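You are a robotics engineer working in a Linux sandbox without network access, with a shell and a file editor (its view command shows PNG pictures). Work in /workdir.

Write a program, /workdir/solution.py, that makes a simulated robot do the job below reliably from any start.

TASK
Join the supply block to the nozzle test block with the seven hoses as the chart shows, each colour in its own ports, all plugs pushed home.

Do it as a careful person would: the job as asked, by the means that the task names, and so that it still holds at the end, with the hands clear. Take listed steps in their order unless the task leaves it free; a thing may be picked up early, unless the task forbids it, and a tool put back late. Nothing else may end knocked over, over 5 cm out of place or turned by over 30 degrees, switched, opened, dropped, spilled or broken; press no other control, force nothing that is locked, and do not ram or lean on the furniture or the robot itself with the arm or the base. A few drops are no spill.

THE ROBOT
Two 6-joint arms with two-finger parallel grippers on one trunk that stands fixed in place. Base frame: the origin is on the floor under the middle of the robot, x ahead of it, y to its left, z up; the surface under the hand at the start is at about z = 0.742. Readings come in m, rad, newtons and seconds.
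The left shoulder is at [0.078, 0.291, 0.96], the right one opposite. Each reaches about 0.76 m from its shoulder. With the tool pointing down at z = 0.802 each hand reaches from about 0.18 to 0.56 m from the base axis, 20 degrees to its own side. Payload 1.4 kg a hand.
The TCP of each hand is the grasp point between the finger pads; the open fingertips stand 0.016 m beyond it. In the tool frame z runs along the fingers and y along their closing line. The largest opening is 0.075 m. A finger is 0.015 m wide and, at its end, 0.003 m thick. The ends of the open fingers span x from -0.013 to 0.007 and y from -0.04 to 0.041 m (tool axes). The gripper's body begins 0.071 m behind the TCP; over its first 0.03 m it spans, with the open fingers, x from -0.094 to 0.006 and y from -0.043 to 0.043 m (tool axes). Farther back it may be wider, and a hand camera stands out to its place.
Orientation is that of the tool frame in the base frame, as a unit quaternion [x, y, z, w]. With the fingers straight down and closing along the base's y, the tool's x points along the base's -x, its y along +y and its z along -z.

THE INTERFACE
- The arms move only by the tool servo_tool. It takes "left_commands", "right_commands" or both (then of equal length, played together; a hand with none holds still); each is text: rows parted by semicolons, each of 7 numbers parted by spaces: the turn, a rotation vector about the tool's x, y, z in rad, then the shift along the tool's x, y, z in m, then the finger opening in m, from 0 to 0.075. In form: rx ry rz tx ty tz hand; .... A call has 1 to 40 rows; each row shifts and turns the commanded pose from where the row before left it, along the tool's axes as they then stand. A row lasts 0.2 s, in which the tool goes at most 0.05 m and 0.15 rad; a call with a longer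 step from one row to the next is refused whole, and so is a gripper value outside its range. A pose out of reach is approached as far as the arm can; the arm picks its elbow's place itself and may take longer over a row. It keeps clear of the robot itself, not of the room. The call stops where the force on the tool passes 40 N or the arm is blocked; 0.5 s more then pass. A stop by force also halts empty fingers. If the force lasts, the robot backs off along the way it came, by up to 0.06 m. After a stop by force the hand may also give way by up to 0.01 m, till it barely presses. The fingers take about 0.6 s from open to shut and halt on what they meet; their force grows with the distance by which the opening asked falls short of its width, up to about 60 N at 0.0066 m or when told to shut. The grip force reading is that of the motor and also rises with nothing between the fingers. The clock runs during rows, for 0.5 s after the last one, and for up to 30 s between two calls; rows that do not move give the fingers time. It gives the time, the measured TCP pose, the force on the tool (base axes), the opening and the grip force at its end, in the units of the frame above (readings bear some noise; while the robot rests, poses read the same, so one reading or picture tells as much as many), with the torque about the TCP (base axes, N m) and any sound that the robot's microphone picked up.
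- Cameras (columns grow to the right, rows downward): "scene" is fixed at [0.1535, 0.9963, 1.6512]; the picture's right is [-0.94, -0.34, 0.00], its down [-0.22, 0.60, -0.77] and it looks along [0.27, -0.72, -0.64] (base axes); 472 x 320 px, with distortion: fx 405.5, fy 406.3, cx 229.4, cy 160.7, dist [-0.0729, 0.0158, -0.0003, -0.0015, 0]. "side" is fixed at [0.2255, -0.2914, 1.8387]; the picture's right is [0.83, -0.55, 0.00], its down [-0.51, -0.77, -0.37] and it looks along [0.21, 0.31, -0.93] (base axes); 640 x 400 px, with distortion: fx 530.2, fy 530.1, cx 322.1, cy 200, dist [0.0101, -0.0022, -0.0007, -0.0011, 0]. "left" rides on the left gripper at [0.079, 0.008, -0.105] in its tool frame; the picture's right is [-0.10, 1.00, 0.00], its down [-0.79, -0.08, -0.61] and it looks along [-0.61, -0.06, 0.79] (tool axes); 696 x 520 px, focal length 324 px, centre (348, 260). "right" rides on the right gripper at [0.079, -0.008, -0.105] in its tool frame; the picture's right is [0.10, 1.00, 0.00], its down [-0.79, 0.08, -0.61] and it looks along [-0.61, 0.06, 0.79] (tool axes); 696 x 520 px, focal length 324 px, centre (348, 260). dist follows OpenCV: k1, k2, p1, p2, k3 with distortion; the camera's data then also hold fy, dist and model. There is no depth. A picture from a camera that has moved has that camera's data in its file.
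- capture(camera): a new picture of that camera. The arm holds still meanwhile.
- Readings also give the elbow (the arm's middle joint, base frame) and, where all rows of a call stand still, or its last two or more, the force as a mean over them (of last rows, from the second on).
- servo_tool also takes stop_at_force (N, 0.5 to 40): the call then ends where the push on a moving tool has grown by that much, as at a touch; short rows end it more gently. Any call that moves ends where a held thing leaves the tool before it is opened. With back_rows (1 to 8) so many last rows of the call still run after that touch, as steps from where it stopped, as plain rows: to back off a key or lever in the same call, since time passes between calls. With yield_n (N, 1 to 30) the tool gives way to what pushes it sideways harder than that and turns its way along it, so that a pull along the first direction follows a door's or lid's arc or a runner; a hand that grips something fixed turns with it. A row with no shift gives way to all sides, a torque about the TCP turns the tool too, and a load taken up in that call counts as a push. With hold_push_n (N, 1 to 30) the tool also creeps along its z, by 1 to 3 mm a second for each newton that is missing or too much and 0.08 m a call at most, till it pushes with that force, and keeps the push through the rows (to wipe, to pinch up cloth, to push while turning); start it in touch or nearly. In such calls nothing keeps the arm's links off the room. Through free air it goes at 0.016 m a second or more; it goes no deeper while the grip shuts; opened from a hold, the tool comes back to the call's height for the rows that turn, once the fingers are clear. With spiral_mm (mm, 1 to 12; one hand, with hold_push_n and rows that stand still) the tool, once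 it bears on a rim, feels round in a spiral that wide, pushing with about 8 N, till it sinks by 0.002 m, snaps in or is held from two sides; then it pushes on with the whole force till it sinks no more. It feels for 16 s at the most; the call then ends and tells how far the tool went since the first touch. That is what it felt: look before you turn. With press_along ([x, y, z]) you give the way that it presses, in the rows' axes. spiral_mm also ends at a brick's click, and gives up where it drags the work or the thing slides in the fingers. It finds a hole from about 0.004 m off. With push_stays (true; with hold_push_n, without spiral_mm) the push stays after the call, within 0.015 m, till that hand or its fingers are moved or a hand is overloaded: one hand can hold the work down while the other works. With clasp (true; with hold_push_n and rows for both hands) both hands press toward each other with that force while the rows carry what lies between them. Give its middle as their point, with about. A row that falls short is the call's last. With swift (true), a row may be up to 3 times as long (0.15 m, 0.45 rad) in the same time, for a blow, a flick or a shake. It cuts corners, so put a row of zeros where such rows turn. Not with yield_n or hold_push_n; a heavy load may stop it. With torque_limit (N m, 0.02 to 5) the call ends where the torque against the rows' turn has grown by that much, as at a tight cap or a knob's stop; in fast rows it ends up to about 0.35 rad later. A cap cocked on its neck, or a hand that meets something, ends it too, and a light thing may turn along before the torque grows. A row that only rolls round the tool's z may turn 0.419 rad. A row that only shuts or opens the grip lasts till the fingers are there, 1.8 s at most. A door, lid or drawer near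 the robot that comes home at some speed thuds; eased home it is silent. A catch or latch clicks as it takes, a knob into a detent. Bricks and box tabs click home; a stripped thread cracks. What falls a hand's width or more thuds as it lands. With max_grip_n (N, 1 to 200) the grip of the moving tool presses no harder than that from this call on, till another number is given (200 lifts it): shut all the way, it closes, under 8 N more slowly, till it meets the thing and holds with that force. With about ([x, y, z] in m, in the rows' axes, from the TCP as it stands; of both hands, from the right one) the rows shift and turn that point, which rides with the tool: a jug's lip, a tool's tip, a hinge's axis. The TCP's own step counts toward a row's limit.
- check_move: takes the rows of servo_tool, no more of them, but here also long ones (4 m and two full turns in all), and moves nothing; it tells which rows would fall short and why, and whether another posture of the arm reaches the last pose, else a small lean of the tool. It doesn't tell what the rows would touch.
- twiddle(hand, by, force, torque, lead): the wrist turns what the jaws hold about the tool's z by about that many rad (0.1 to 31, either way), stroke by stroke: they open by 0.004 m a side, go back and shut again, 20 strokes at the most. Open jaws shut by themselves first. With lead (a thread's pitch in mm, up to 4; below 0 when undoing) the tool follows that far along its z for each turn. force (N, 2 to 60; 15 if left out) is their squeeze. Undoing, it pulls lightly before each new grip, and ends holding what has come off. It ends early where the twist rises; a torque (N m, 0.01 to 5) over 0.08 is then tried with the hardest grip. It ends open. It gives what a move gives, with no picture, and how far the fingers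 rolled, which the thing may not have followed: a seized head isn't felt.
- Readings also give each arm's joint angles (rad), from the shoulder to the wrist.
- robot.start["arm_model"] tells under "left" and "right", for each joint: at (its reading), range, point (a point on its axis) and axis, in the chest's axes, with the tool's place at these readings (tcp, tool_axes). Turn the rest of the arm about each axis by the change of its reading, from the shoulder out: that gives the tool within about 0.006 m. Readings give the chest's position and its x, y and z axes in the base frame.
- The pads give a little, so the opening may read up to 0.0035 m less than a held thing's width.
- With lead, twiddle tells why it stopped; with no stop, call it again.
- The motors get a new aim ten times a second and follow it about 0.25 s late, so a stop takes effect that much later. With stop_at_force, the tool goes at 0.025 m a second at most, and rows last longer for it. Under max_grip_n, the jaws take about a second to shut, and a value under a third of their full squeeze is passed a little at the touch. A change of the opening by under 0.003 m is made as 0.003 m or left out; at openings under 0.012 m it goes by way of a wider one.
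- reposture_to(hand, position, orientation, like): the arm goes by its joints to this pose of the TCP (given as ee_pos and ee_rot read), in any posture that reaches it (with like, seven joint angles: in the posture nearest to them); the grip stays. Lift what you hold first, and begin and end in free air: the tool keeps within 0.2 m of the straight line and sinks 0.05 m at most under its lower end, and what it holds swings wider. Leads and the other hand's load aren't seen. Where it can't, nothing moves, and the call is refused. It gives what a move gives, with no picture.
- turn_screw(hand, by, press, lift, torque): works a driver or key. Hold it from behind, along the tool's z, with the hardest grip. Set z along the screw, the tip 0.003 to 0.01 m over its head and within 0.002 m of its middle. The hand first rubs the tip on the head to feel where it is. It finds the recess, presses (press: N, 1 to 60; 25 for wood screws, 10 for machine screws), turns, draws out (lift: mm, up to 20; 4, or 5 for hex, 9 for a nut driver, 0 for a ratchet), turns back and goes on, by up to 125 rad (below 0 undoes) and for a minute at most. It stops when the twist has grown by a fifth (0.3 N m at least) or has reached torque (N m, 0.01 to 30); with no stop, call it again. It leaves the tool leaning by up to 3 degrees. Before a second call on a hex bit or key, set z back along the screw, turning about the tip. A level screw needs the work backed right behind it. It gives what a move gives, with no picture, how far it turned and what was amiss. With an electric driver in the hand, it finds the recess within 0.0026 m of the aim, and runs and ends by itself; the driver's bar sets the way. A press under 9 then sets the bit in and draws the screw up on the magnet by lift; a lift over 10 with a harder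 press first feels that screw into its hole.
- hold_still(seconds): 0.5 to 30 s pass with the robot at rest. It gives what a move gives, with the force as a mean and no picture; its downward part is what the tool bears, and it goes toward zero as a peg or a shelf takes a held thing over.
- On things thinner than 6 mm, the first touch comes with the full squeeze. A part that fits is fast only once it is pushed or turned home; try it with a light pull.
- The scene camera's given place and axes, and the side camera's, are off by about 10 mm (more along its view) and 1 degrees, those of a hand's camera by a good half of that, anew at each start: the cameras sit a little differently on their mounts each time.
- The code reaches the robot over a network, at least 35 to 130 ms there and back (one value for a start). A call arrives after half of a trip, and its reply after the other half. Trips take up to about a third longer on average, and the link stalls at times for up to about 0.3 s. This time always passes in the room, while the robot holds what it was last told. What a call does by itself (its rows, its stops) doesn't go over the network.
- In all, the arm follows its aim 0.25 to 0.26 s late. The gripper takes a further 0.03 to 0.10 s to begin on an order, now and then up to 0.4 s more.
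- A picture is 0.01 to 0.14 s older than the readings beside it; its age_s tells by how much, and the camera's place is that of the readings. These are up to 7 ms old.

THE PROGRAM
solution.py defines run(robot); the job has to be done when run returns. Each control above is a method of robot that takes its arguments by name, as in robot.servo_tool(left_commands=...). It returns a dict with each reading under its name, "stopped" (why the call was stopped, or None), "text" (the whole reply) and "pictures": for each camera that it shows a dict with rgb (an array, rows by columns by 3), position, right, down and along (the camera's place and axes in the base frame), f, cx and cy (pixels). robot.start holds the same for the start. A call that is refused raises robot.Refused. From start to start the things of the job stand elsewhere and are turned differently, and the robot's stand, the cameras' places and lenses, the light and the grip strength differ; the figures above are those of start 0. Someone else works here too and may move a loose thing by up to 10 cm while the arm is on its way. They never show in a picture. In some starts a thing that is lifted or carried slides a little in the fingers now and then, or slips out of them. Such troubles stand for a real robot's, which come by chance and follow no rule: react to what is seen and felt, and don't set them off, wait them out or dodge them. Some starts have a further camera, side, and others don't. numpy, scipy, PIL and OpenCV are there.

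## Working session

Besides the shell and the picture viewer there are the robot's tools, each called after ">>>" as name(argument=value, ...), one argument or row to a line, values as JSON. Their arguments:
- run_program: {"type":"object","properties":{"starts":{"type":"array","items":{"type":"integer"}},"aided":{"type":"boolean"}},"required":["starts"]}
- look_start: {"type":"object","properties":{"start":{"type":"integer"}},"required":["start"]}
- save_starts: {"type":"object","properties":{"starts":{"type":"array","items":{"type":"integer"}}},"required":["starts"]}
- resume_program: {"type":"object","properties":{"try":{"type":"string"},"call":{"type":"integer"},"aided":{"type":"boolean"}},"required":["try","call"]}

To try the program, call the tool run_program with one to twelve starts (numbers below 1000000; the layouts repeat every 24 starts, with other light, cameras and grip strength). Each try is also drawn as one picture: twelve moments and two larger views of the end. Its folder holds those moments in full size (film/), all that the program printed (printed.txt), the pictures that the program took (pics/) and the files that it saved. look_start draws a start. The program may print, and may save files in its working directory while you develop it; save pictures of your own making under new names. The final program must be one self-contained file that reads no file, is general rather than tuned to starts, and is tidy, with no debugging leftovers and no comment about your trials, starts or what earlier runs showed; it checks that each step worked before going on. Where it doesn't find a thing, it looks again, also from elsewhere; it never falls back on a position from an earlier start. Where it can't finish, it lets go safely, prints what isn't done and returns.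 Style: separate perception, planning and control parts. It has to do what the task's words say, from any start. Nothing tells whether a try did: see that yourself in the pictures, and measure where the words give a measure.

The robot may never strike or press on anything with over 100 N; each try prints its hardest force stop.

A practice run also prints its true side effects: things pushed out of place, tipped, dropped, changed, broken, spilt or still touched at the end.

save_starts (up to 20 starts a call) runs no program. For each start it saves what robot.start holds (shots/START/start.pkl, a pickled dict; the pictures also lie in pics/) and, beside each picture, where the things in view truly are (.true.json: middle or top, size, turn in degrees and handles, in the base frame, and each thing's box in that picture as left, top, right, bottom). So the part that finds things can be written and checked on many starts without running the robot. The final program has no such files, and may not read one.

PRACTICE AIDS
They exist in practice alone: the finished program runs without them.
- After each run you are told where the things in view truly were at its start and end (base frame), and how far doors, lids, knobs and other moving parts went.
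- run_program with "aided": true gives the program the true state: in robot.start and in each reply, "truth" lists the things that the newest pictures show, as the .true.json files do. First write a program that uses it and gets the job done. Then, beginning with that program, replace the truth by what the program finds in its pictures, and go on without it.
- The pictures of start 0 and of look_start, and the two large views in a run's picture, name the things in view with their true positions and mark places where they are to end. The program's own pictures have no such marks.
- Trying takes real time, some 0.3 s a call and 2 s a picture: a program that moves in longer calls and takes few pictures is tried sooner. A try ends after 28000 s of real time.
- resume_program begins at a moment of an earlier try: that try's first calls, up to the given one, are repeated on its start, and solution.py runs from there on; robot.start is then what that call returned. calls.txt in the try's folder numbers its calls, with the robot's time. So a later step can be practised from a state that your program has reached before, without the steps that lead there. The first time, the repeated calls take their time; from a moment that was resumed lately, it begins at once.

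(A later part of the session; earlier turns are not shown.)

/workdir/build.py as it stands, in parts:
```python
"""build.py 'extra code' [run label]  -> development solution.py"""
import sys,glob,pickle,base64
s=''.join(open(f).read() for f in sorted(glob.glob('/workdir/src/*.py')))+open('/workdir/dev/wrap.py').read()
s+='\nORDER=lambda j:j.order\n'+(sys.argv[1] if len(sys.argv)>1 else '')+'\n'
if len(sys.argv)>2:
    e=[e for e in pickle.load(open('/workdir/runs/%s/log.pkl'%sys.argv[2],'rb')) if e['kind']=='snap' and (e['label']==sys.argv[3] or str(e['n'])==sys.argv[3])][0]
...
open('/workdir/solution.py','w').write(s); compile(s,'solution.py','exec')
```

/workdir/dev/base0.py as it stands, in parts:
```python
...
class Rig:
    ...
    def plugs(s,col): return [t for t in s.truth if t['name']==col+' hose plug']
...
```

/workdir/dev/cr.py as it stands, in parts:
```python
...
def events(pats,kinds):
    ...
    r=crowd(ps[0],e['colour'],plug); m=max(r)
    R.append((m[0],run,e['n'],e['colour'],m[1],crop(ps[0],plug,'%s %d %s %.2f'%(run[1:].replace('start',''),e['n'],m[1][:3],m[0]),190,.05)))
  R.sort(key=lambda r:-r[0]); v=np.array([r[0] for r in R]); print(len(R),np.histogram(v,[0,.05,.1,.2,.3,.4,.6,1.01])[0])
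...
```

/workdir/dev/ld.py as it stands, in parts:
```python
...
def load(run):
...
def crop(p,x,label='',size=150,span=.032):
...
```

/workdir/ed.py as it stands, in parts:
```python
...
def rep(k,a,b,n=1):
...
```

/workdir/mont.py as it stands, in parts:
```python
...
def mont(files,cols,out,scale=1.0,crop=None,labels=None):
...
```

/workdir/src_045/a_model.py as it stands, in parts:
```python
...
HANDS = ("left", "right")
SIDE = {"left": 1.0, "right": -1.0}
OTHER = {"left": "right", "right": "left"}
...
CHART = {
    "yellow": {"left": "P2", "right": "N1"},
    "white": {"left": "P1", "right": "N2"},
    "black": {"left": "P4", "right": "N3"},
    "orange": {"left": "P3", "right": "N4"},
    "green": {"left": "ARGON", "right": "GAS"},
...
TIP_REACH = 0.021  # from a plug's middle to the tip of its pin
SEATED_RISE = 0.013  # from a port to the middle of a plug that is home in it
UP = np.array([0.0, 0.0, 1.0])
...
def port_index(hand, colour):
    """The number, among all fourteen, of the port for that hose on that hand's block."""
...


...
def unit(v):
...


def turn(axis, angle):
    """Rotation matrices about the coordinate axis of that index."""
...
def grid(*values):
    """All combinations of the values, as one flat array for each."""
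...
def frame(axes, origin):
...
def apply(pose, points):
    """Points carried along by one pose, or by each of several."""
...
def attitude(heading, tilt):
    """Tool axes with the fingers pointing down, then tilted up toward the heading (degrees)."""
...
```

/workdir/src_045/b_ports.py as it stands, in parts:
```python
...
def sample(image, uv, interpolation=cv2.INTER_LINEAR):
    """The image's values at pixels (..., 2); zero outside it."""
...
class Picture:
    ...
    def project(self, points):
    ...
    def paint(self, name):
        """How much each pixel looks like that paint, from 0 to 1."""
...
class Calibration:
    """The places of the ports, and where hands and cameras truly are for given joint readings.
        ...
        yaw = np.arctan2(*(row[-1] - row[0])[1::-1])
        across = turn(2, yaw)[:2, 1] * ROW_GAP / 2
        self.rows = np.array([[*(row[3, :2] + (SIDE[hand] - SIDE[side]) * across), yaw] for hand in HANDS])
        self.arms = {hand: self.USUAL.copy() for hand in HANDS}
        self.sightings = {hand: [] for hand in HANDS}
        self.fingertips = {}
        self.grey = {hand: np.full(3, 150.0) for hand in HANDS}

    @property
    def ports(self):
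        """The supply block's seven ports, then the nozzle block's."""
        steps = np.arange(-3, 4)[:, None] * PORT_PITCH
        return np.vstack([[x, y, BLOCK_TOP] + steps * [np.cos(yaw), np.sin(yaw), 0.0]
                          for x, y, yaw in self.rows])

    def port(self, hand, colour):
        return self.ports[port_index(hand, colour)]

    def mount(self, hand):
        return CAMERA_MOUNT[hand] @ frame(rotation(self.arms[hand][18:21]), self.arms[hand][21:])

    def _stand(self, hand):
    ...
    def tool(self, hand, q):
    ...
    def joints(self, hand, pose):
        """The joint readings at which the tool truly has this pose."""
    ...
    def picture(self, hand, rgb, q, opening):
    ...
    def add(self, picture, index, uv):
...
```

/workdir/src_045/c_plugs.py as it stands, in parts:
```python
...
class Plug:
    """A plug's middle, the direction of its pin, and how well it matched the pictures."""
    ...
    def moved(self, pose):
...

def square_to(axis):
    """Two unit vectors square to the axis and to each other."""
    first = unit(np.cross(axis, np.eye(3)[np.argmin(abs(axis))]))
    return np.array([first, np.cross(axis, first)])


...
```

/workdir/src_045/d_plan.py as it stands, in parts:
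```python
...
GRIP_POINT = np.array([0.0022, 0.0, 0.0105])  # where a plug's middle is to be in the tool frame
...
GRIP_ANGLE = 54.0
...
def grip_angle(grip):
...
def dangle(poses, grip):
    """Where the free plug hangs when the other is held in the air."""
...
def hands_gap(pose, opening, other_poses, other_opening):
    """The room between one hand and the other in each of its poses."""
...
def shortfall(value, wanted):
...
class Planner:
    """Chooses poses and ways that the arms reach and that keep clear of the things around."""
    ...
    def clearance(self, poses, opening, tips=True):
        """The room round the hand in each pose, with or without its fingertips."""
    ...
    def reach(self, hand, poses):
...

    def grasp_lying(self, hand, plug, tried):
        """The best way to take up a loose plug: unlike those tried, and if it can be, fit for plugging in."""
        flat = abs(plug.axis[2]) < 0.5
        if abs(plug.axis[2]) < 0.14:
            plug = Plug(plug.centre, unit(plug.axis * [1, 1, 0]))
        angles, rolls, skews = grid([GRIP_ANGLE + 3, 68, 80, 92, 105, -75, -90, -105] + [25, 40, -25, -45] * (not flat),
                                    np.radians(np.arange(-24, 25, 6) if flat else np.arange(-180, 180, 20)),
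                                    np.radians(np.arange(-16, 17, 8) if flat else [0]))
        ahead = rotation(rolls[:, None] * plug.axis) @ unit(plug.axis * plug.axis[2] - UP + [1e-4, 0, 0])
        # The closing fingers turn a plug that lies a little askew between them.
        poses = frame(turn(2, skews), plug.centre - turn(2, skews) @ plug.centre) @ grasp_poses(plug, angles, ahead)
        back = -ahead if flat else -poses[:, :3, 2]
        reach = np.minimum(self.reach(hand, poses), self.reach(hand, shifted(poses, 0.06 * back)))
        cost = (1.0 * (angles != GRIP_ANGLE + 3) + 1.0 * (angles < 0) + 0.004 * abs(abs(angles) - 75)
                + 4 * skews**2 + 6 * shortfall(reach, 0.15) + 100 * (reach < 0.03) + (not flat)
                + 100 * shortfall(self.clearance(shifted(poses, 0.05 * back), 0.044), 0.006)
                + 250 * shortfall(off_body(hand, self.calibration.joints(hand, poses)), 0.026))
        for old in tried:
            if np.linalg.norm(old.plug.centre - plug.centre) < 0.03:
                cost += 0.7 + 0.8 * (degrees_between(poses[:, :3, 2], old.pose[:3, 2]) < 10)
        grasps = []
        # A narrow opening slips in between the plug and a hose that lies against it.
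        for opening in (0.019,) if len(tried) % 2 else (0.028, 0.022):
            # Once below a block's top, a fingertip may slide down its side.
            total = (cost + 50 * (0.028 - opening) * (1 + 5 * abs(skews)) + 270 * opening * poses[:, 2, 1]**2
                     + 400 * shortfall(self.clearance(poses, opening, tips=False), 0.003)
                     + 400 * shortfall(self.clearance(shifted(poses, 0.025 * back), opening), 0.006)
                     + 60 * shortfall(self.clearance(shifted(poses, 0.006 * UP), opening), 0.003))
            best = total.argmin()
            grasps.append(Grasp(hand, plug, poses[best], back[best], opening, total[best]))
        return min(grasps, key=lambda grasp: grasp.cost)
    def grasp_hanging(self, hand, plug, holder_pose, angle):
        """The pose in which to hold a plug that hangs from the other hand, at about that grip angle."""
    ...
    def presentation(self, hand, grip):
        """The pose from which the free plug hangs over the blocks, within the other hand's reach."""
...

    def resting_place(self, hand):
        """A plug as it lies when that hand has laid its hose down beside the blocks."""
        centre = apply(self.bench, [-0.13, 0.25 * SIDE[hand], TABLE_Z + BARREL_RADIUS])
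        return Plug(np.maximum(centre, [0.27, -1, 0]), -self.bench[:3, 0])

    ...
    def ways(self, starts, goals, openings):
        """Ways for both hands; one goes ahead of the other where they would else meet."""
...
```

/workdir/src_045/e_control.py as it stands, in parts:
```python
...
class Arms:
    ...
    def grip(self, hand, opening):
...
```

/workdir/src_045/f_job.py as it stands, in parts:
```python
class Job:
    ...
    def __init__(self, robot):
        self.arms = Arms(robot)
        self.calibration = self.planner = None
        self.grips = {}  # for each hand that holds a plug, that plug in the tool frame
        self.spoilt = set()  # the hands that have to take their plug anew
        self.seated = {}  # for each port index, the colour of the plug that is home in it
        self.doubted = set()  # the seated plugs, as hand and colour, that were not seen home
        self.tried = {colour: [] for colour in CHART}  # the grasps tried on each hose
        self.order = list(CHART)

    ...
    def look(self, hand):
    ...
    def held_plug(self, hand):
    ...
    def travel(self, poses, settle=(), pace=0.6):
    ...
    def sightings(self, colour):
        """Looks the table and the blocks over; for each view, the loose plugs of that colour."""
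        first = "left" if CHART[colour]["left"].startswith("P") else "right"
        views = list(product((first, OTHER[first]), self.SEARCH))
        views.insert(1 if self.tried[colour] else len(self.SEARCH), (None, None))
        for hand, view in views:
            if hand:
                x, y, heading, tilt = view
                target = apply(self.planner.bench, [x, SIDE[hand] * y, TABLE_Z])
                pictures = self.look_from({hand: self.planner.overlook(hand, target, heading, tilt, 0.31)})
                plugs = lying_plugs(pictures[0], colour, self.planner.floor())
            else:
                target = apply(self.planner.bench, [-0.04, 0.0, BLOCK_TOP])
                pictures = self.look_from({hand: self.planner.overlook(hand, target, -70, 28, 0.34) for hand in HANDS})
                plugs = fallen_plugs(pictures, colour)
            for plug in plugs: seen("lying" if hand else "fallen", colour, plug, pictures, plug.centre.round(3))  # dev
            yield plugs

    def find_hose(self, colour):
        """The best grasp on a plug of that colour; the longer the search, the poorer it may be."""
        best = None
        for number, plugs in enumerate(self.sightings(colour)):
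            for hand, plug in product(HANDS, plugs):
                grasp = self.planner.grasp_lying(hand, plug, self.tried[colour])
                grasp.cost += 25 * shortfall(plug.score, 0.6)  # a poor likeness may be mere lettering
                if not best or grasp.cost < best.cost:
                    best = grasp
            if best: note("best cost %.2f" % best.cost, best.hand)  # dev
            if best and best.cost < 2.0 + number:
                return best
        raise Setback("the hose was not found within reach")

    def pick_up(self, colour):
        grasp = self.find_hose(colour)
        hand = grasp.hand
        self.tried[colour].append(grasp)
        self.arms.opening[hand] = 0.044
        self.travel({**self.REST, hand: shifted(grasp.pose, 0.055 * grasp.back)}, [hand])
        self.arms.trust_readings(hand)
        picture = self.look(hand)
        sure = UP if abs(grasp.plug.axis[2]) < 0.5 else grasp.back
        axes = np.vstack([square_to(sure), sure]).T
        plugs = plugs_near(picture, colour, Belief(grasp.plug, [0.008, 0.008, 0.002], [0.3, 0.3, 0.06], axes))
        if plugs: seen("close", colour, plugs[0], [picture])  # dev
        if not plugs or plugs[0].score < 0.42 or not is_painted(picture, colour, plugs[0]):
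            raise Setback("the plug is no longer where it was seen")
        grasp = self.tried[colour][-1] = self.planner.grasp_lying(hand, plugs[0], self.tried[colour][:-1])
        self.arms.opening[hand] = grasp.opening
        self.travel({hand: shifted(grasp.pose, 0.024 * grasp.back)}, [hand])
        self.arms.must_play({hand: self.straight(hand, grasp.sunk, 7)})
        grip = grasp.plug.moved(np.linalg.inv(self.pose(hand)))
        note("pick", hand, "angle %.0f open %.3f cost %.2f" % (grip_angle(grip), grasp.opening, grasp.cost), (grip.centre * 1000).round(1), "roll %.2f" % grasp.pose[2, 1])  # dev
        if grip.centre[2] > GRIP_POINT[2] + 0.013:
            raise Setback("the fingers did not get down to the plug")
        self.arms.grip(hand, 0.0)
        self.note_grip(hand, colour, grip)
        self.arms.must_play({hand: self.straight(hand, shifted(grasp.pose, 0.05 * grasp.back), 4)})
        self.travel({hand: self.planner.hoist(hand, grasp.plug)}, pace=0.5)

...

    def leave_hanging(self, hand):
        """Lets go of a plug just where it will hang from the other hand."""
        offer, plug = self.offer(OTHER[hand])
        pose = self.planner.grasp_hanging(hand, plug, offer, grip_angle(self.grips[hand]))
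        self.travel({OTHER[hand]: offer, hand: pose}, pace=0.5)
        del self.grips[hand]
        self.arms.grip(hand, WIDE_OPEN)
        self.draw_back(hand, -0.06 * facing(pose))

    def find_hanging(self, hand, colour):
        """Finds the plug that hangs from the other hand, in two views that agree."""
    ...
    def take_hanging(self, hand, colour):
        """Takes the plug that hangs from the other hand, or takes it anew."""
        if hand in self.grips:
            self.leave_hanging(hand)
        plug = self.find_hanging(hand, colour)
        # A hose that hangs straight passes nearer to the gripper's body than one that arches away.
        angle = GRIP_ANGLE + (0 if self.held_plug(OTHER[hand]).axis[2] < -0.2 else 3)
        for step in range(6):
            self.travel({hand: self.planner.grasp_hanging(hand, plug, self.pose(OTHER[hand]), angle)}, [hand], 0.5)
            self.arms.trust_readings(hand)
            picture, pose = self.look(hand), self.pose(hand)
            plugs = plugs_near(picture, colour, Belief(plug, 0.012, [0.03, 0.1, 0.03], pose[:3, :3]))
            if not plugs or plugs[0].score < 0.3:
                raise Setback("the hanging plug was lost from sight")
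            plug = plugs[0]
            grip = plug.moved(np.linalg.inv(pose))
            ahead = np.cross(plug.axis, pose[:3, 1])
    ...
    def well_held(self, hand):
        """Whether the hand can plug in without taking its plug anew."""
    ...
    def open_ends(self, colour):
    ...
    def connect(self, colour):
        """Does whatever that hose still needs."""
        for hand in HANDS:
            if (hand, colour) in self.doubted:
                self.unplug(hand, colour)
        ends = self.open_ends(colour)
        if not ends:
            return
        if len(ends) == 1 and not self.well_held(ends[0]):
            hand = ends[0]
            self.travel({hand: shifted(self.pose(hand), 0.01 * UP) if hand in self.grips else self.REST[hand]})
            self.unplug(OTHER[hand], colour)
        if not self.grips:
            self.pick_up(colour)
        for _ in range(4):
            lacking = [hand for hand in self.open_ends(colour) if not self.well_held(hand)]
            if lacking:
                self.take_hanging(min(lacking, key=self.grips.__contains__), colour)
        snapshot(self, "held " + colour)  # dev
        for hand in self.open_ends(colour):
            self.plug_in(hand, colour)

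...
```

View /workdir/v/c.png

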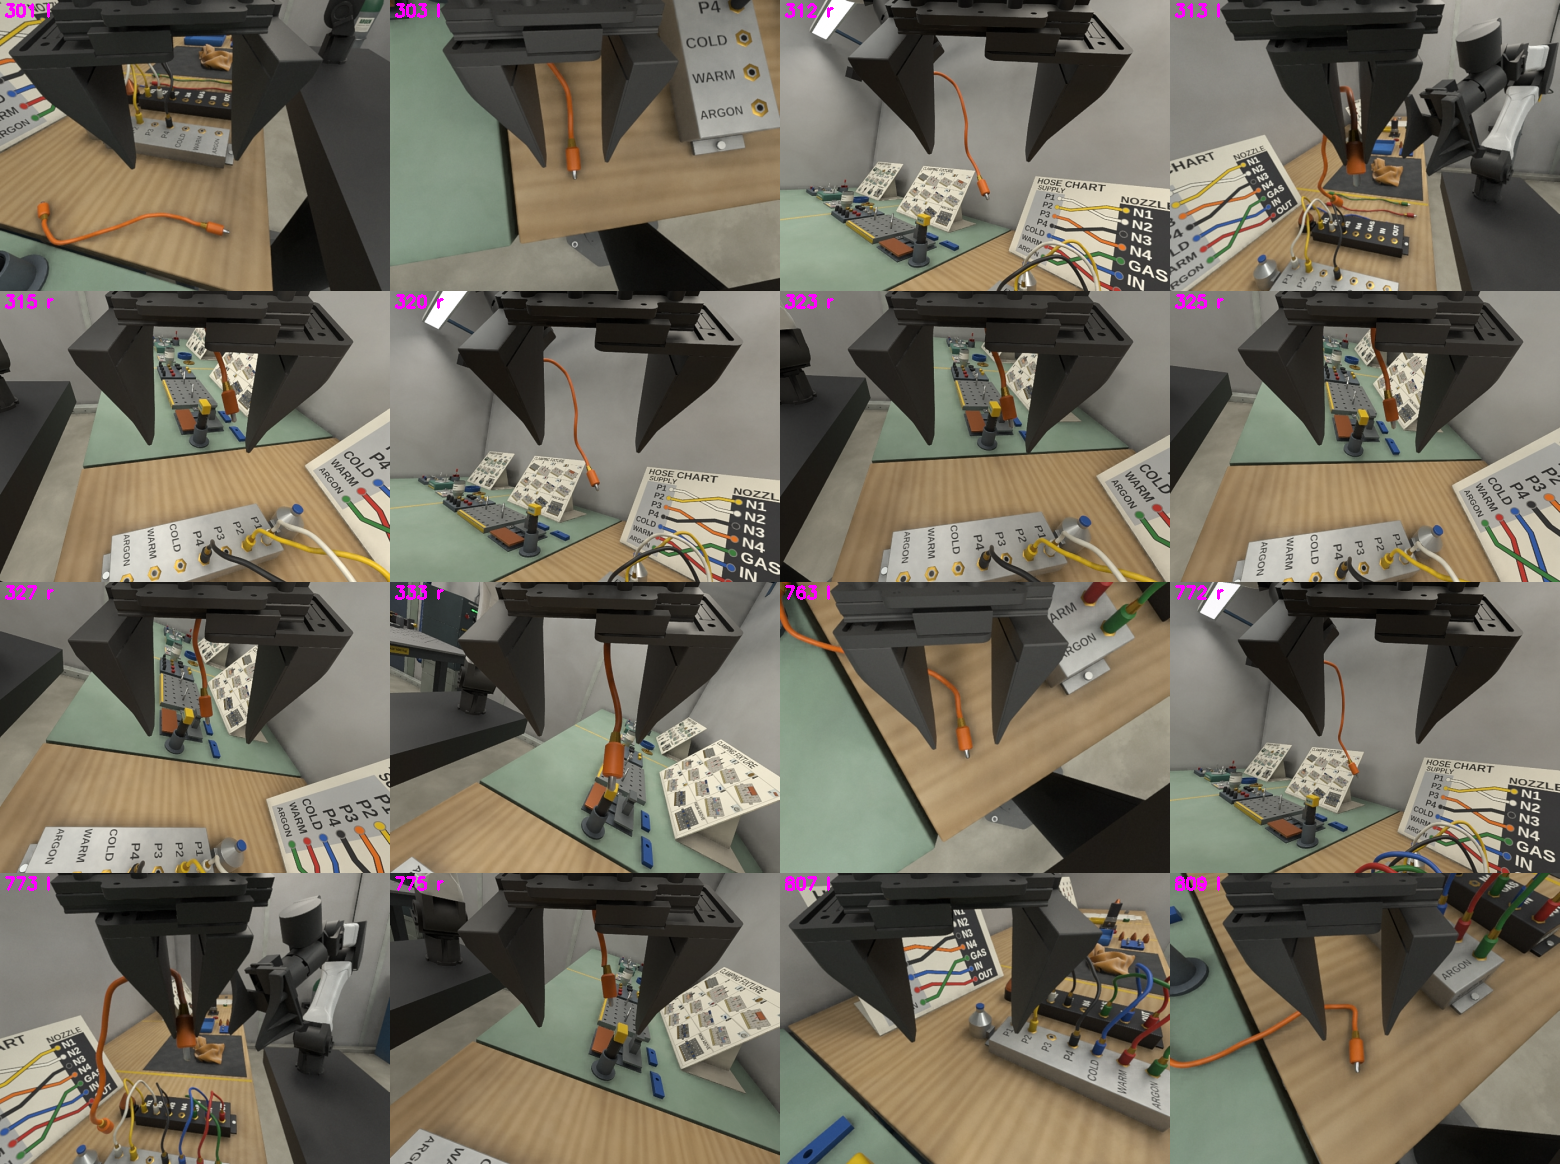

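```bash
cd /workdir/dev; export OMP_NUM_THREADS=1; cat > hl.py <<'E'
import pickle,glob,numpy as np,collections,re
D=[]
for f in sorted(glob.glob('/workdir/runs/03[1-6]*/ev.pkl')):
    for e in pickle.load(open(f,'rb')):
        if e['kind'] in('hanging','near') and e['truth']:
            t=[np.array(x['centre']) for x in e['truth'] if x['name']==e['colour']+' hose plug']
            if len(t)==2: D.append(np.linalg.norm(t[0]-t[1]))
D=np.sort(D); print(len(D),D[-25:].round(4))
C=collections.Counter()
for f in glob.glob('/workdir/runs/03[3-7]*/out.txt')+glob.glob('/workdir/runs/04[35]*/printed.txt')+glob.glob('/workdir/runs/037*/printed.txt'):
    for l in open(f):
        if l.startswith('Setback') and 'hanging' in l: C[f.split('/')[-2],l.strip()[9:]]+=1
for k in sorted(C): print(k,C[k])
E
python3 hl.py | head -40
cat > cr2.py <<'E'
from cr import *
R=[]
for run,e,ps,plug,cal,rest in events(sys.argv[2:],(sys.argv[1],)):
    if plug.score<0.42 or plug.centre[2]>0.755: continue
    order=list(CHART); loose=order[order.index(e['colour'])+1:]
    across = unit(np.cross(UP, plug.axis)); p=ps[0]
    along, out = grid(np.arange(-0.022, 0.0101, 0.004), np.arange(0.009, 0.0151, 0.002))
    res=[(0,'')]
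    for side in (-1,1):
        uv = p.project(plug.centre - 0.003*UP + np.outer(along, plug.axis) + side*np.outer(out, across))
        res+=[((sample(p.paint(c), uv).reshape(-1,4).max(axis=1)>0.5).mean(),c) for c in loose]
    m=max(res)
    R.append((m[0],crop(p,plug,'%s %d %s %.2f'%(run[1:].replace('start',''),e['n'],m[1][:3],m[0]),190,.05)))
R.sort(key=lambda r:-r[0]); v=np.array([r[0] for r in R]); print(len(R),np.histogram(v,[0,.05,.15,.25,.35,.45,.6,1.01])[0])
mont([r[-1] for r in R[:32]],8,'/workdir/v/%s.png'%sys.argv[1],1.0)
E
(python3 cr2.py close '031*' '033*' '034*' '035*' '036*' '046*' & python3 cr2.py lying '033*' '034*' '035*' '036*' '046*'; wait)
```

```text
1043 [0.295  0.2951 0.2952 0.2952 0.2952 0.2953 0.2953 0.2954 0.2954 0.2954
 0.2954 0.2954 0.2954 0.2955 0.296  0.2963 0.2983 0.2983 0.2984 0.2984
 0.2984 0.2985 0.2991 0.2991 0.3001]
('033_start67', 'the hanging plug was lost from sight.') 12
('045_start2407', 'the hanging plug kept moving away.') 3
('045_start2407', 'the hanging plug was lost from sight.') 13
496 [477   3   2   2   2   2   8]
776 [736   7   3   0   1   5  24]
```

View /workdir/v/close.png

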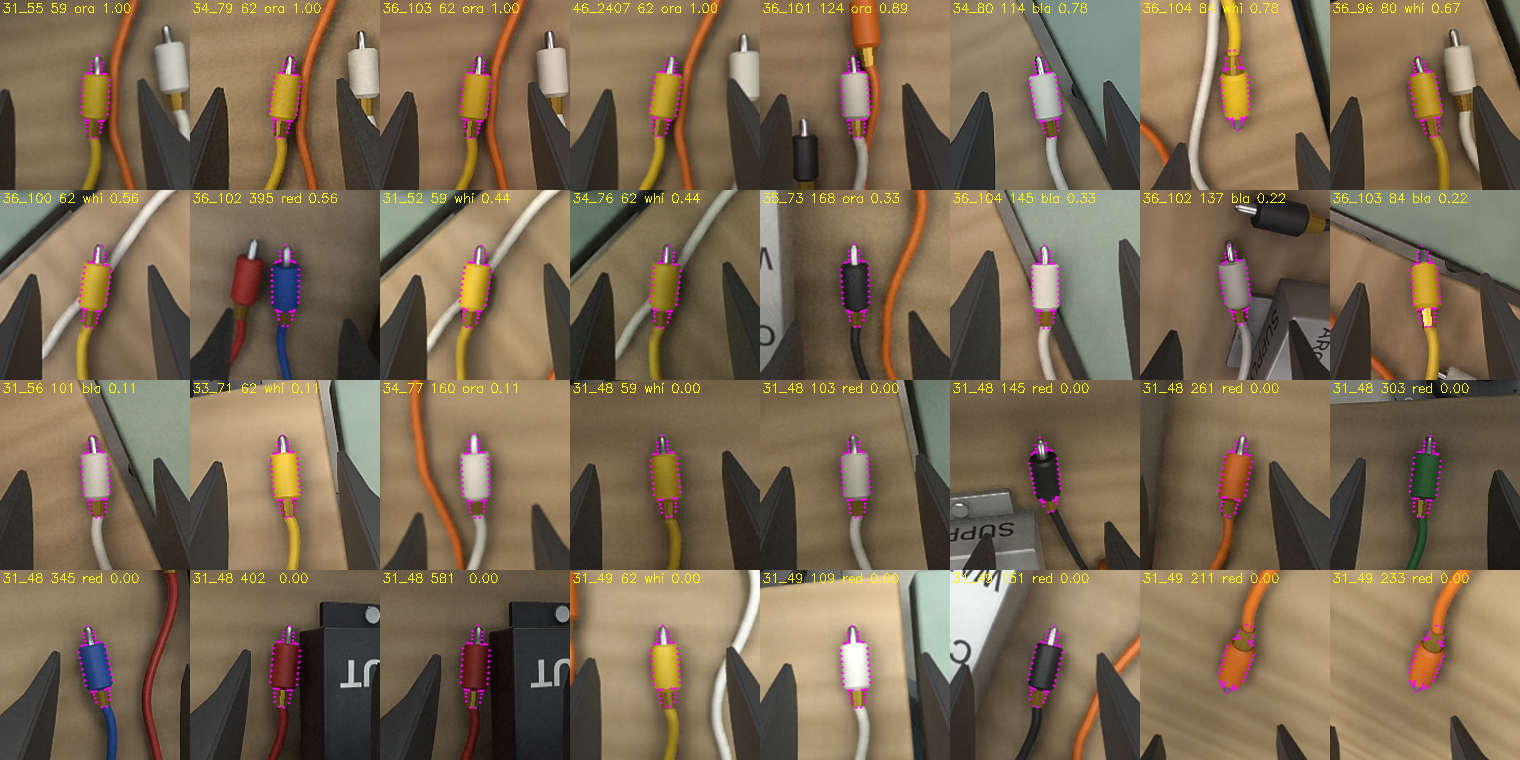

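View /workdir/v/lying.png

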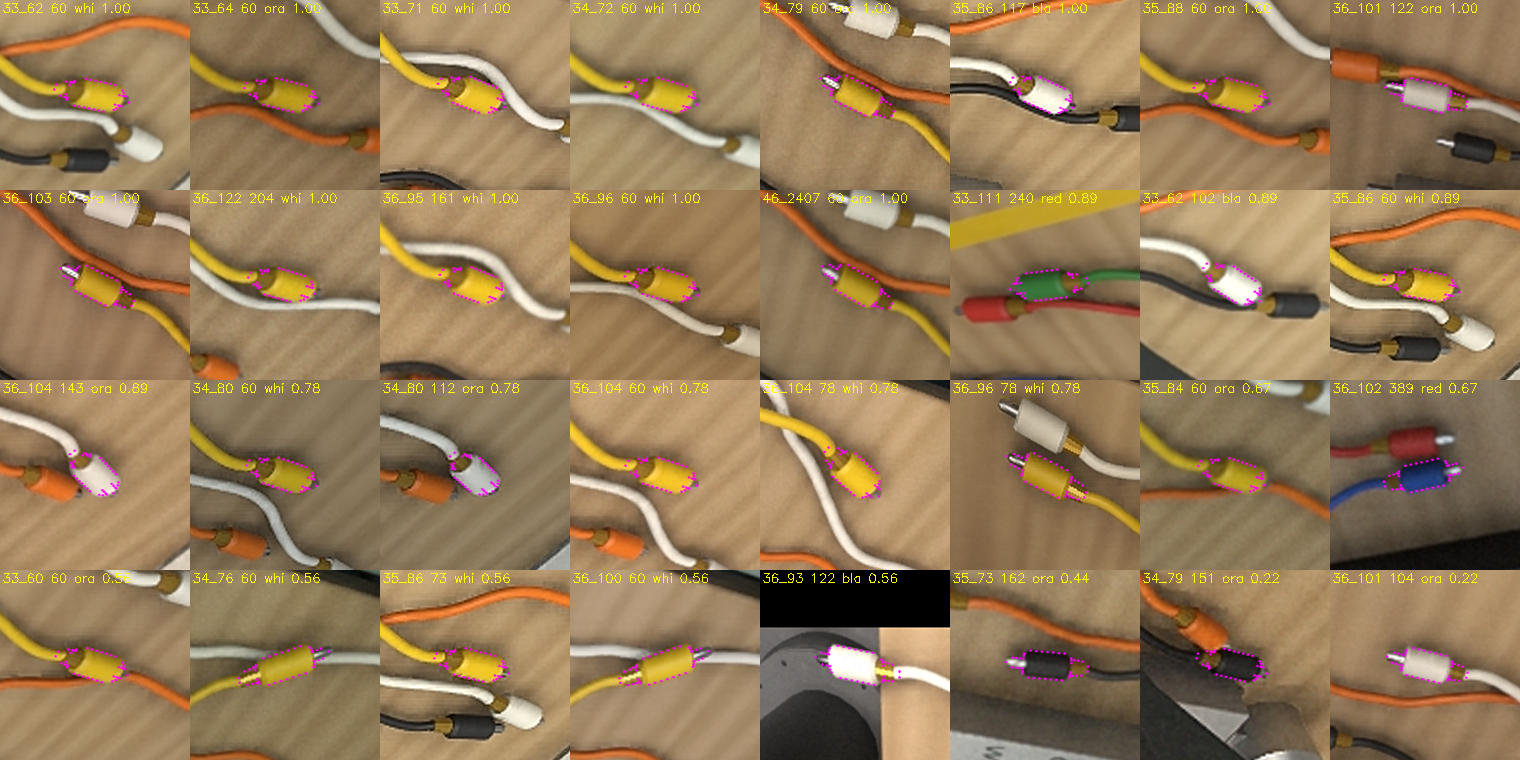

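```bash
cd /workdir/dev; export OMP_NUM_THREADS=1; cat > hl.py <<'E'
import pickle,glob,numpy as np,collections,re
D=[]
for f in sorted(glob.glob('/workdir/runs/03[1-6]*/ev.pkl')):
    E=pickle.load(open(f,'rb'))
    for i,e in enumerate(E):
        if e['kind']=='hanging' and e['plug']['score']>0.3 and i+1<len(E) and E[i+1]['kind']=='near':
            side=np.sign(e['cams'][0][1,3]-e['plug']['centre'][1]); a=e['plug']['axis']
            k=1
            while i+k<len(E) and E[i+k]['kind']=='near': k+=1
            D.append((a[1]*side,a[0],f.split('/')[-2],e['n'],k-1,E[i+k]['kind'] if i+k<len(E) else ''))
D.sort(); print(len(D),np.percentile([d[0] for d in D],[0,1,10,50,90,95,99]).round(2),np.percentile([d[1] for d in D],[0,1,10,50,90,99,100]).round(2))
for d in D[:3]+D[-26:]: print('%.2f %.2f'%d[:2],*d[2:])
print([ (round(d[0],2),round(d[1],2),d[3],d[4],d[5]) for d in D if d[2]=='033_start67' and d[5]!='held'])
E
python3 hl.py | cut -c1-700
```

```text
540 [-0.55 -0.36 -0.13  0.14  0.19  0.21  0.4 ] [-0.27 -0.17 -0.05  0.03  0.08  0.46  0.87]
-0.55 -0.19 031_start50 504 1 held
-0.48 -0.27 031_start50 608 1 held
-0.45 0.87 033_start67 209 4 held
0.21 -0.05 036_start101 306 3 held
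0.21 -0.02 031_start52 69 2 held
0.21 0.06 033_start71 72 1 held
0.22 0.03 033_start62 114 3 held
0.22 0.02 031_start50 111 1 held
0.22 0.03 036_start101 450 3 held
0.22 0.01 033_start71 203 3 held
0.22 -0.06 036_start95 217 1 held
0.22 0.07 036_start122 276 4 held
0.23 0.05 036_start97 160 4 held
0.23 0.05 034_start74 193 1 held
0.23 0.03 031_start49 161 3 held
0.24 -0.10 033_start68 72 2 held
0.24 0.04 031_start54 116 3 held
0.24 -0.08 036_start97 605 4 held
0.25 0.15 036_start122 393 3 held
0.27 -0.11 033_start67 72 3 held
0.27 -0.11 033_start66 72 2 held
0.29 0.39 031_start49 511 1 held
0.35 0.28 031_start58 388 2 held
0.44 0.24 031_start56 557 1 held
0.45 0.27 031_start51 571 2 held
0.50 -0.01 031_start50 209 1 held
0.50 -0.01 031_start49 260 1 held
0.51 0.01 031_start59 282 1 held
0.52 0.05 031_start56 388 2 held
[(np.float64(-0.09), np.float64(0.4), 675, 2, ''), (np.float64(0.2), np.float64(0.05), 187, 4, 'hanging')]
```

```bash
cd /workdir; cat ed.py; python3 - <<'E'
from ed import *
rep('c','''def square_to(axis):''','''def crowding(picture, plug, colours):
    """How much of the strips left and right of a plug, where the fingers land, hoses of these colours take."""
    along, side, out = grid(np.linspace(-0.022, 0.01, 9), [1, -1], np.linspace(0.009, 0.015, 4))
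    strips = np.outer(along, plug.axis) + np.outer(side * out, plug.leftward)
    uv = picture.project(plug.centre - 0.003 * UP + strips)
    taken = np.reshape([sample(picture.paint(colour), uv) > 0.5 for colour in colours], (-1, 9, 2, 4))
    return taken.any(axis=(0, 3)).mean(axis=0)


def square_to(axis):''')
rep('c','''    @property
    def corners(self):''','''    @property
    def leftward(self):
        return unit(np.cross(UP, self.axis))

    @property
    def corners(self):''')
rep('d','''    def grasp_lying(self, hand, plug, tried):''','''    def grasp_lying(self, hand, plug, crowded, tried):''')
rep('d','''            plug = Plug(plug.centre, unit(plug.axis * [1, 1, 0]))
''','''            plug = Plug(plug.centre, unit(plug.axis * [1, 1, 0]))
        # Narrowly open, and one of them grazing the barrel, the fingers leave out a hose that lies against it.
        narrow = max(crowded) > 0.3 or len(tried) % 2
        if narrow and abs(crowded[1] - crowded[0]) > 0.2:
            plug = Plug(plug.centre + 0.003 * np.sign(crowded[1] - crowded[0]) * plug.leftward, plug.axis)
''')
rep('d','''                + 4 * skews**2 + 6 * shortfall(reach, 0.15) + 100 * (reach < 0.03) + (not flat)
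''','''                + 4 * skews**2 + 6 * shortfall(reach, 0.15) + 100 * (reach < 0.03) + (not flat) + max(crowded)
''')
rep('d','''        # A narrow opening slips in between the plug and a hose that lies against it.
        for opening in (0.019,) if len(tried) % 2 else (0.028, 0.022):''','''        for opening in (0.019,) if narrow else (0.028, 0.022):''')
rep('d','''    def resting_place(self, hand):''','''    def stretching(self, hand, grip, span):
        """The pose in which a hand holds its end of a level hose, with the ferrules that far apart."""
        headings, leans = grid(np.arange(-90.0, -59.0, 10.0), np.arange(0.0, 71.0, 5.0))
        axes = attitude(SIDE[hand] * headings, grip_angle(grip) - leans)
        ferrule = grip.centre - TIP_REACH * grip.axis
        poses = frame(axes, [0.34, SIDE[hand] * span / 2, 0.96] - axes @ ferrule)
        return poses[np.argmin(0.01 * (headings - leans) + 10 * shortfall(self.reach(hand, poses), 0.15))]

    def resting_place(self, hand):''')
rep('a','''SEATED_RISE =''','''HOSE_LENGTH = 0.258  # between the ferrules
SEATED_RISE =''')
rep('f','''        self.seated = {}  # for''','''        self.kinked = set()  # the hands whose end of the hose hangs too crooked for the usual grip
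        self.seated = {}  # for''')
rep('f','''for each view, the loose plugs of that colour."""''','''for each view, a picture and the loose plugs of that colour."""''')
rep('f','''            yield plugs
''','''            yield pictures[0], plugs

    def plan_grasp(self, hand, colour, picture, plug, tried):
        loose = [other for other in CHART if other != colour and self.open_ends(other)]
        if crowding(picture, plug, loose).any(): note("crowded", crowding(picture, plug, loose).round(2))  # dev
        return self.planner.grasp_lying(hand, plug, crowding(picture, plug, loose), tried)
''')
rep('f','''        for number, plugs in enumerate(self.sightings(colour)):''','''        for number, (picture, plugs) in enumerate(self.sightings(colour)):''')
rep('f','''self.planner.grasp_lying(hand, plug, self.tried[colour])''','''self.plan_grasp(hand, colour, picture, plug, self.tried[colour])''')
rep('f','''self.planner.grasp_lying(hand, plugs[0], self.tried[colour][:-1])''','''self.plan_grasp(hand, colour, picture, plugs[0], self.tried[colour][:-1])''')
rep('f','''        self.tried[colour].append(grasp)
''','''        self.tried[colour].append(grasp)
        self.kinked.clear()
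''')
rep('f','''    def leave_hanging(self, hand):''','''    def straighten(self):
        """Pulls the hose taut between the hands, which takes its kinks out."""
        self.kinked.clear()
        for span in (0.2, HOSE_LENGTH + 0.004, 0.2):
            self.travel({hand: self.planner.stretching(hand, self.grips[hand], span) for hand in HANDS}, HANDS, 0.4)
            self.look("left"); note("stretch", span, [(t["centre"], t.get("tilt")) for t in PROXY.truth or [] if "plug" in t["name"] and t["centre"][2] > 0.85])  # dev

    def leave_hanging(self, hand):''')
rep('f','''        """Takes the plug that hangs from the other hand, or takes it anew."""
        if hand in self.grips:
            self.leave_hanging(hand)
        plug = self.find_hanging(hand, colour)
        # A hose that hangs straight passes nearer to the gripper's body than one that arches away.
        angle = GRIP_ANGLE + (0 if self.held_plug(OTHER[hand]).axis[2] < -0.2 else 3)
        for step in range(6):
''','''        """Takes the plug that hangs from the other hand, or takes it anew; squarely, if it got away before."""
        if hand in self.grips:
            if hand in self.kinked and grip_angle(self.grips[OTHER[hand]]) > 0:
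                self.straighten()
            self.leave_hanging(hand)
        plug = self.find_hanging(hand, colour)
        # A hose that hangs straight passes nearer to the gripper's body than one that arches away.
        angle = GRIP_ANGLE + (0 if self.held_plug(OTHER[hand]).axis[2] < -0.2 else 3)
        try:
            self.catch(hand, colour, plug, 90 if hand in self.kinked else angle)
        except Setback:
            self.kinked.add(hand)
            raise

    def catch(self, hand, colour, plug, angle):
        """Brings the open fingers round a hanging plug, by eye, and shuts them."""
        for step in range(6):
''')
rep('f','''            lacking = [hand for hand in self.open_ends(colour) if not self.well_held(hand)]
            if lacking:
                self.take_hanging(min(lacking, key=self.grips.__contains__), colour)
''','''            # An empty hand goes first, then the one that has held its plug longer.
            hands = [hand for hand in self.open_ends(colour) if hand not in self.grips] + list(self.grips)
            lacking = [hand for hand in hands if not self.well_held(hand)]
            if lacking:
                self.take_hanging(lacking[0], colour)
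''')
E
cd dev; cat > t.py <<'E'
from ld import *
def note(*a): print(*a)
L,caps,_=load('046_start2407'); st=[e for e in L if e['kind']=='snap'][0]['state']
cal=Calibration.__new__(Calibration); cal.__dict__.update(st['cal'])
seated={port_index(h,c):c for h in HANDS for c in list(CHART)[:6]}
P=Planner(cal,seated)
def G(a): return Plug(GRIP_POINT,turn(1,np.radians(a))@UP)
for a,b in((54,90),(90,54),(48,100),(64,75),(105,90)):
  g=dict(left=G(a),right=G(b)); holder='left' if a<b else 'right'; t=OTHER[holder]
  off=P.presentation(holder,g[holder]); pl=Plug(dangle(off,g[holder]),-UP)
  q={holder:cal.joints(holder,off),t:cal.joints(t,P.grasp_hanging(t,pl,off,grip_angle(g[t])))}
  for span in(0.2,0.262):
    ps={h:P.stretching(h,g[h],span) for h in HANDS}; q2={h:cal.joints(h,ps[h]) for h in HANDS}
    W=P.ways(q,q2,dict(left=0,right=0)); q=q2
    d=np.linalg.norm(apply(cal.tool('left',W['left']),GRIP_POINT)-apply(cal.tool('right',W['right']),GRIP_POINT),axis=1)
    print(a,b,span,[g[h].moved(ps[h]).axis.round(2) for h in HANDS],[round(float(P.reach(h,ps[h])),2) for h in HANDS],'gap %.3f'%hands_gap(ps['left'],0,ps['right'],0),'clear %.3f'%min(P.clearance(ps[h],0) for h in HANDS),len(d),d.min().round(3),d.max().round(3))
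E
python3 t.py
```

```text
import glob
def _f(k): return glob.glob('/workdir/src/%s_*.py'%k)[0]
def rep(k,a,b,n=1):
    s=open(_f(k)).read(); assert s.count(a)>=1 and (n==0 or s.count(a)==n),(s.count(a),a); open(_f(k),'w').write(s.replace(a,b))
def span(k,a,b,new):
    s=open(_f(k)).read(); i=s.index(a); j=s.index(b,i+1) if b else len(s); open(_f(k),'w').write(s[:i]+new+s[j:])
54 90 0.2 [array([-0.  ,  0.87, -0.5 ]), array([-0.  , -0.94, -0.34])] [0.21, 0.37] gap 0.064 clear 0.037 25 0.2 0.238
54 90 0.262 [array([-0.  ,  0.91, -0.42]), array([-0.  , -0.94, -0.34])] [0.19, 0.35] gap 0.126 clear 0.049 25 0.238 0.301
90 54 0.2 [array([-0.  ,  0.94, -0.34]), array([-0.  , -0.82, -0.57])] [0.48, 0.16] gap 0.073 clear 0.033 25 0.198 0.237
90 54 0.262 [array([-0.  ,  0.94, -0.34]), array([-0.  , -0.82, -0.57])] [0.46, 0.18] gap 0.172 clear 0.045 25 0.237 0.299
48 100 0.2 [array([-0.  ,  0.82, -0.57]), array([-0.  , -0.94, -0.34])] [0.2, 0.46] gap 0.080 clear 0.036 25 0.198 0.237
48 100 0.262 [array([-0.  ,  0.87, -0.5 ]), array([-0.  , -0.94, -0.34])] [0.18, 0.41] gap 0.136 clear 0.048 25 0.237 0.3
64 75 0.2 [array([-0.  ,  0.94, -0.34]), array([-0.  , -0.94, -0.34])] [0.2, 0.21] gap 0.045 clear 0.037 25 0.204 0.24
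64 75 0.262 [array([-0.  ,  0.94, -0.34]), array([-0.  , -0.94, -0.34])] [0.23, 0.22] gap 0.118 clear 0.050 25 0.24 0.301
105 90 0.2 [array([-0.  ,  0.94, -0.34]), array([-0.  , -0.94, -0.34])] [0.62, 0.37] gap 0.182 clear 0.037 25 0.21 0.239
105 90 0.262 [array([-0.  ,  0.94, -0.34]), array([-0.  , -0.94, -0.34])] [0.56, 0.35] gap 0.243 clear 0.049 25 0.239 0.301
```

```bash
cd /workdir; python3 - <<'E'
from ed import *
span('d','''        headings, leans = grid(np.arange(-90.0''','''    def resting_place''','''        leans = np.arange(0.0, min(grip_angle(grip), 66.0), 5.0)
        axes = attitude(-90.0 * SIDE[hand], grip_angle(grip) - leans)
        poses = frame(axes, [0.34, SIDE[hand] * span / 2, 0.96] - axes @ (grip.centre - TIP_REACH * grip.axis))
        return poses[np.argmin(10 * shortfall(self.reach(hand, poses), 0.15) - 0.01 * leans)]

''')
E
cat > dev/rs.py <<'E'
"""rs.py calrun call 'seated colours' -> appends a SNAP for resuming a run that has no log"""
import sys,pickle,base64
st=[e for e in pickle.load(open('/workdir/runs/%s/log.pkl'%sys.argv[1],'rb')) if e['kind']=='snap'][0]['state']
open('/workdir/solution.py','a').write('''
CALL0=%s
SNAP=%r
_restore=restore
def restore(job):
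    aim=job.arms.aim; _restore(job); job.arms.aim=aim
    job.seated.update({port_index(h,c):c for h in HANDS for c in %r}); return True
'''%(sys.argv[2],base64.b64encode(pickle.dumps(st)),sys.argv[3].split()))
E
python3 build.py 'TMAX=260
ORDER=lambda j:["orange"]
Job.inspect=lambda j: 1/0'; python3 dev/rs.py 046_start2407 300 'yellow white black'
```

```text
(no output)
```

>>> resume_program(
  try="045_start2407",
  call=300,
  aided=true,
)

```text
start 2407: the program ran to its end; ended at 819 s after 144 calls; force stops 2, the hardest at 40 N; side effects: hs orange a is still touched; picture: runs/047_start2407/film.png
truly, at the start (base frame, m): white hose middle [0.483, 0.147, 0.744]; white hose plug middle [0.335, 0.157, 0.747], turned 86.0 degrees; white hose plug middle [0.631, 0.136, 0.747], turned 86.0 degrees; yellow hose middle [0.483, 0.074, 0.744]; yellow hose plug middle [0.34, 0.116, 0.747], turned 74.0 degrees; yellow hose plug middle [0.625, 0.032, 0.747], turned 73.0 degrees; orange hose middle [0.398, 0.122, 0.744]; orange hose plug middle [0.254, 0.157, 0.747], turned 77.0 degrees; orange hose plug middle [0.542, 0.088, 0.747], turned 77.0 degrees; black hose middle [0.386, 0.043, 0.744]; black hose plug middle [0.239, 0.057, 0.747], turned 85.0 degrees; black hose plug middle [0.534, 0.03, 0.747], turned 85.0 degrees; blue hose middle [0.478, -0.264, 0.744]; blue hose plug middle [0.33, -0.251, 0.747], turned 85.0 degrees; blue hose plug middle [0.625, -0.278, 0.747], turned 85.0 degrees; red hose middle [0.413, -0.308, 0.744]
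truly, at the end (base frame, m): white hose middle [0.499, -0.108, 0.862]; white hose plug middle [0.518, -0.043, 0.787], turned 0.0 degrees; white hose plug middle [0.482, -0.167, 0.787], turned -14.0 degrees; yellow hose middle [0.511, -0.112, 0.86]; yellow hose plug middle [0.482, -0.043, 0.787], turned 54.0 degrees; yellow hose plug middle [0.518, -0.167, 0.787], turned -27.0 degrees; orange hose middle [0.353, 0.016, 1.103]; orange hose plug middle [0.306, 0.078, 1.123], turned -94.0 degrees; orange hose plug middle [0.375, -0.025, 0.977], turned -172.0 degrees; black hose middle [0.432, -0.108, 0.862]; black hose plug middle [0.411, -0.043, 0.787], turned -19.0 degrees; black hose plug middle [0.446, -0.167, 0.787], turned 9.0 degrees; blue hose middle [0.478, -0.264, 0.744]; blue hose plug middle [0.33, -0.251, 0.747], turned 85.0 degrees; blue hose plug middle [0.625, -0.278, 0.747], turned 85.0 degrees; red hose middle [0.413, -0.308, 0.744]
```

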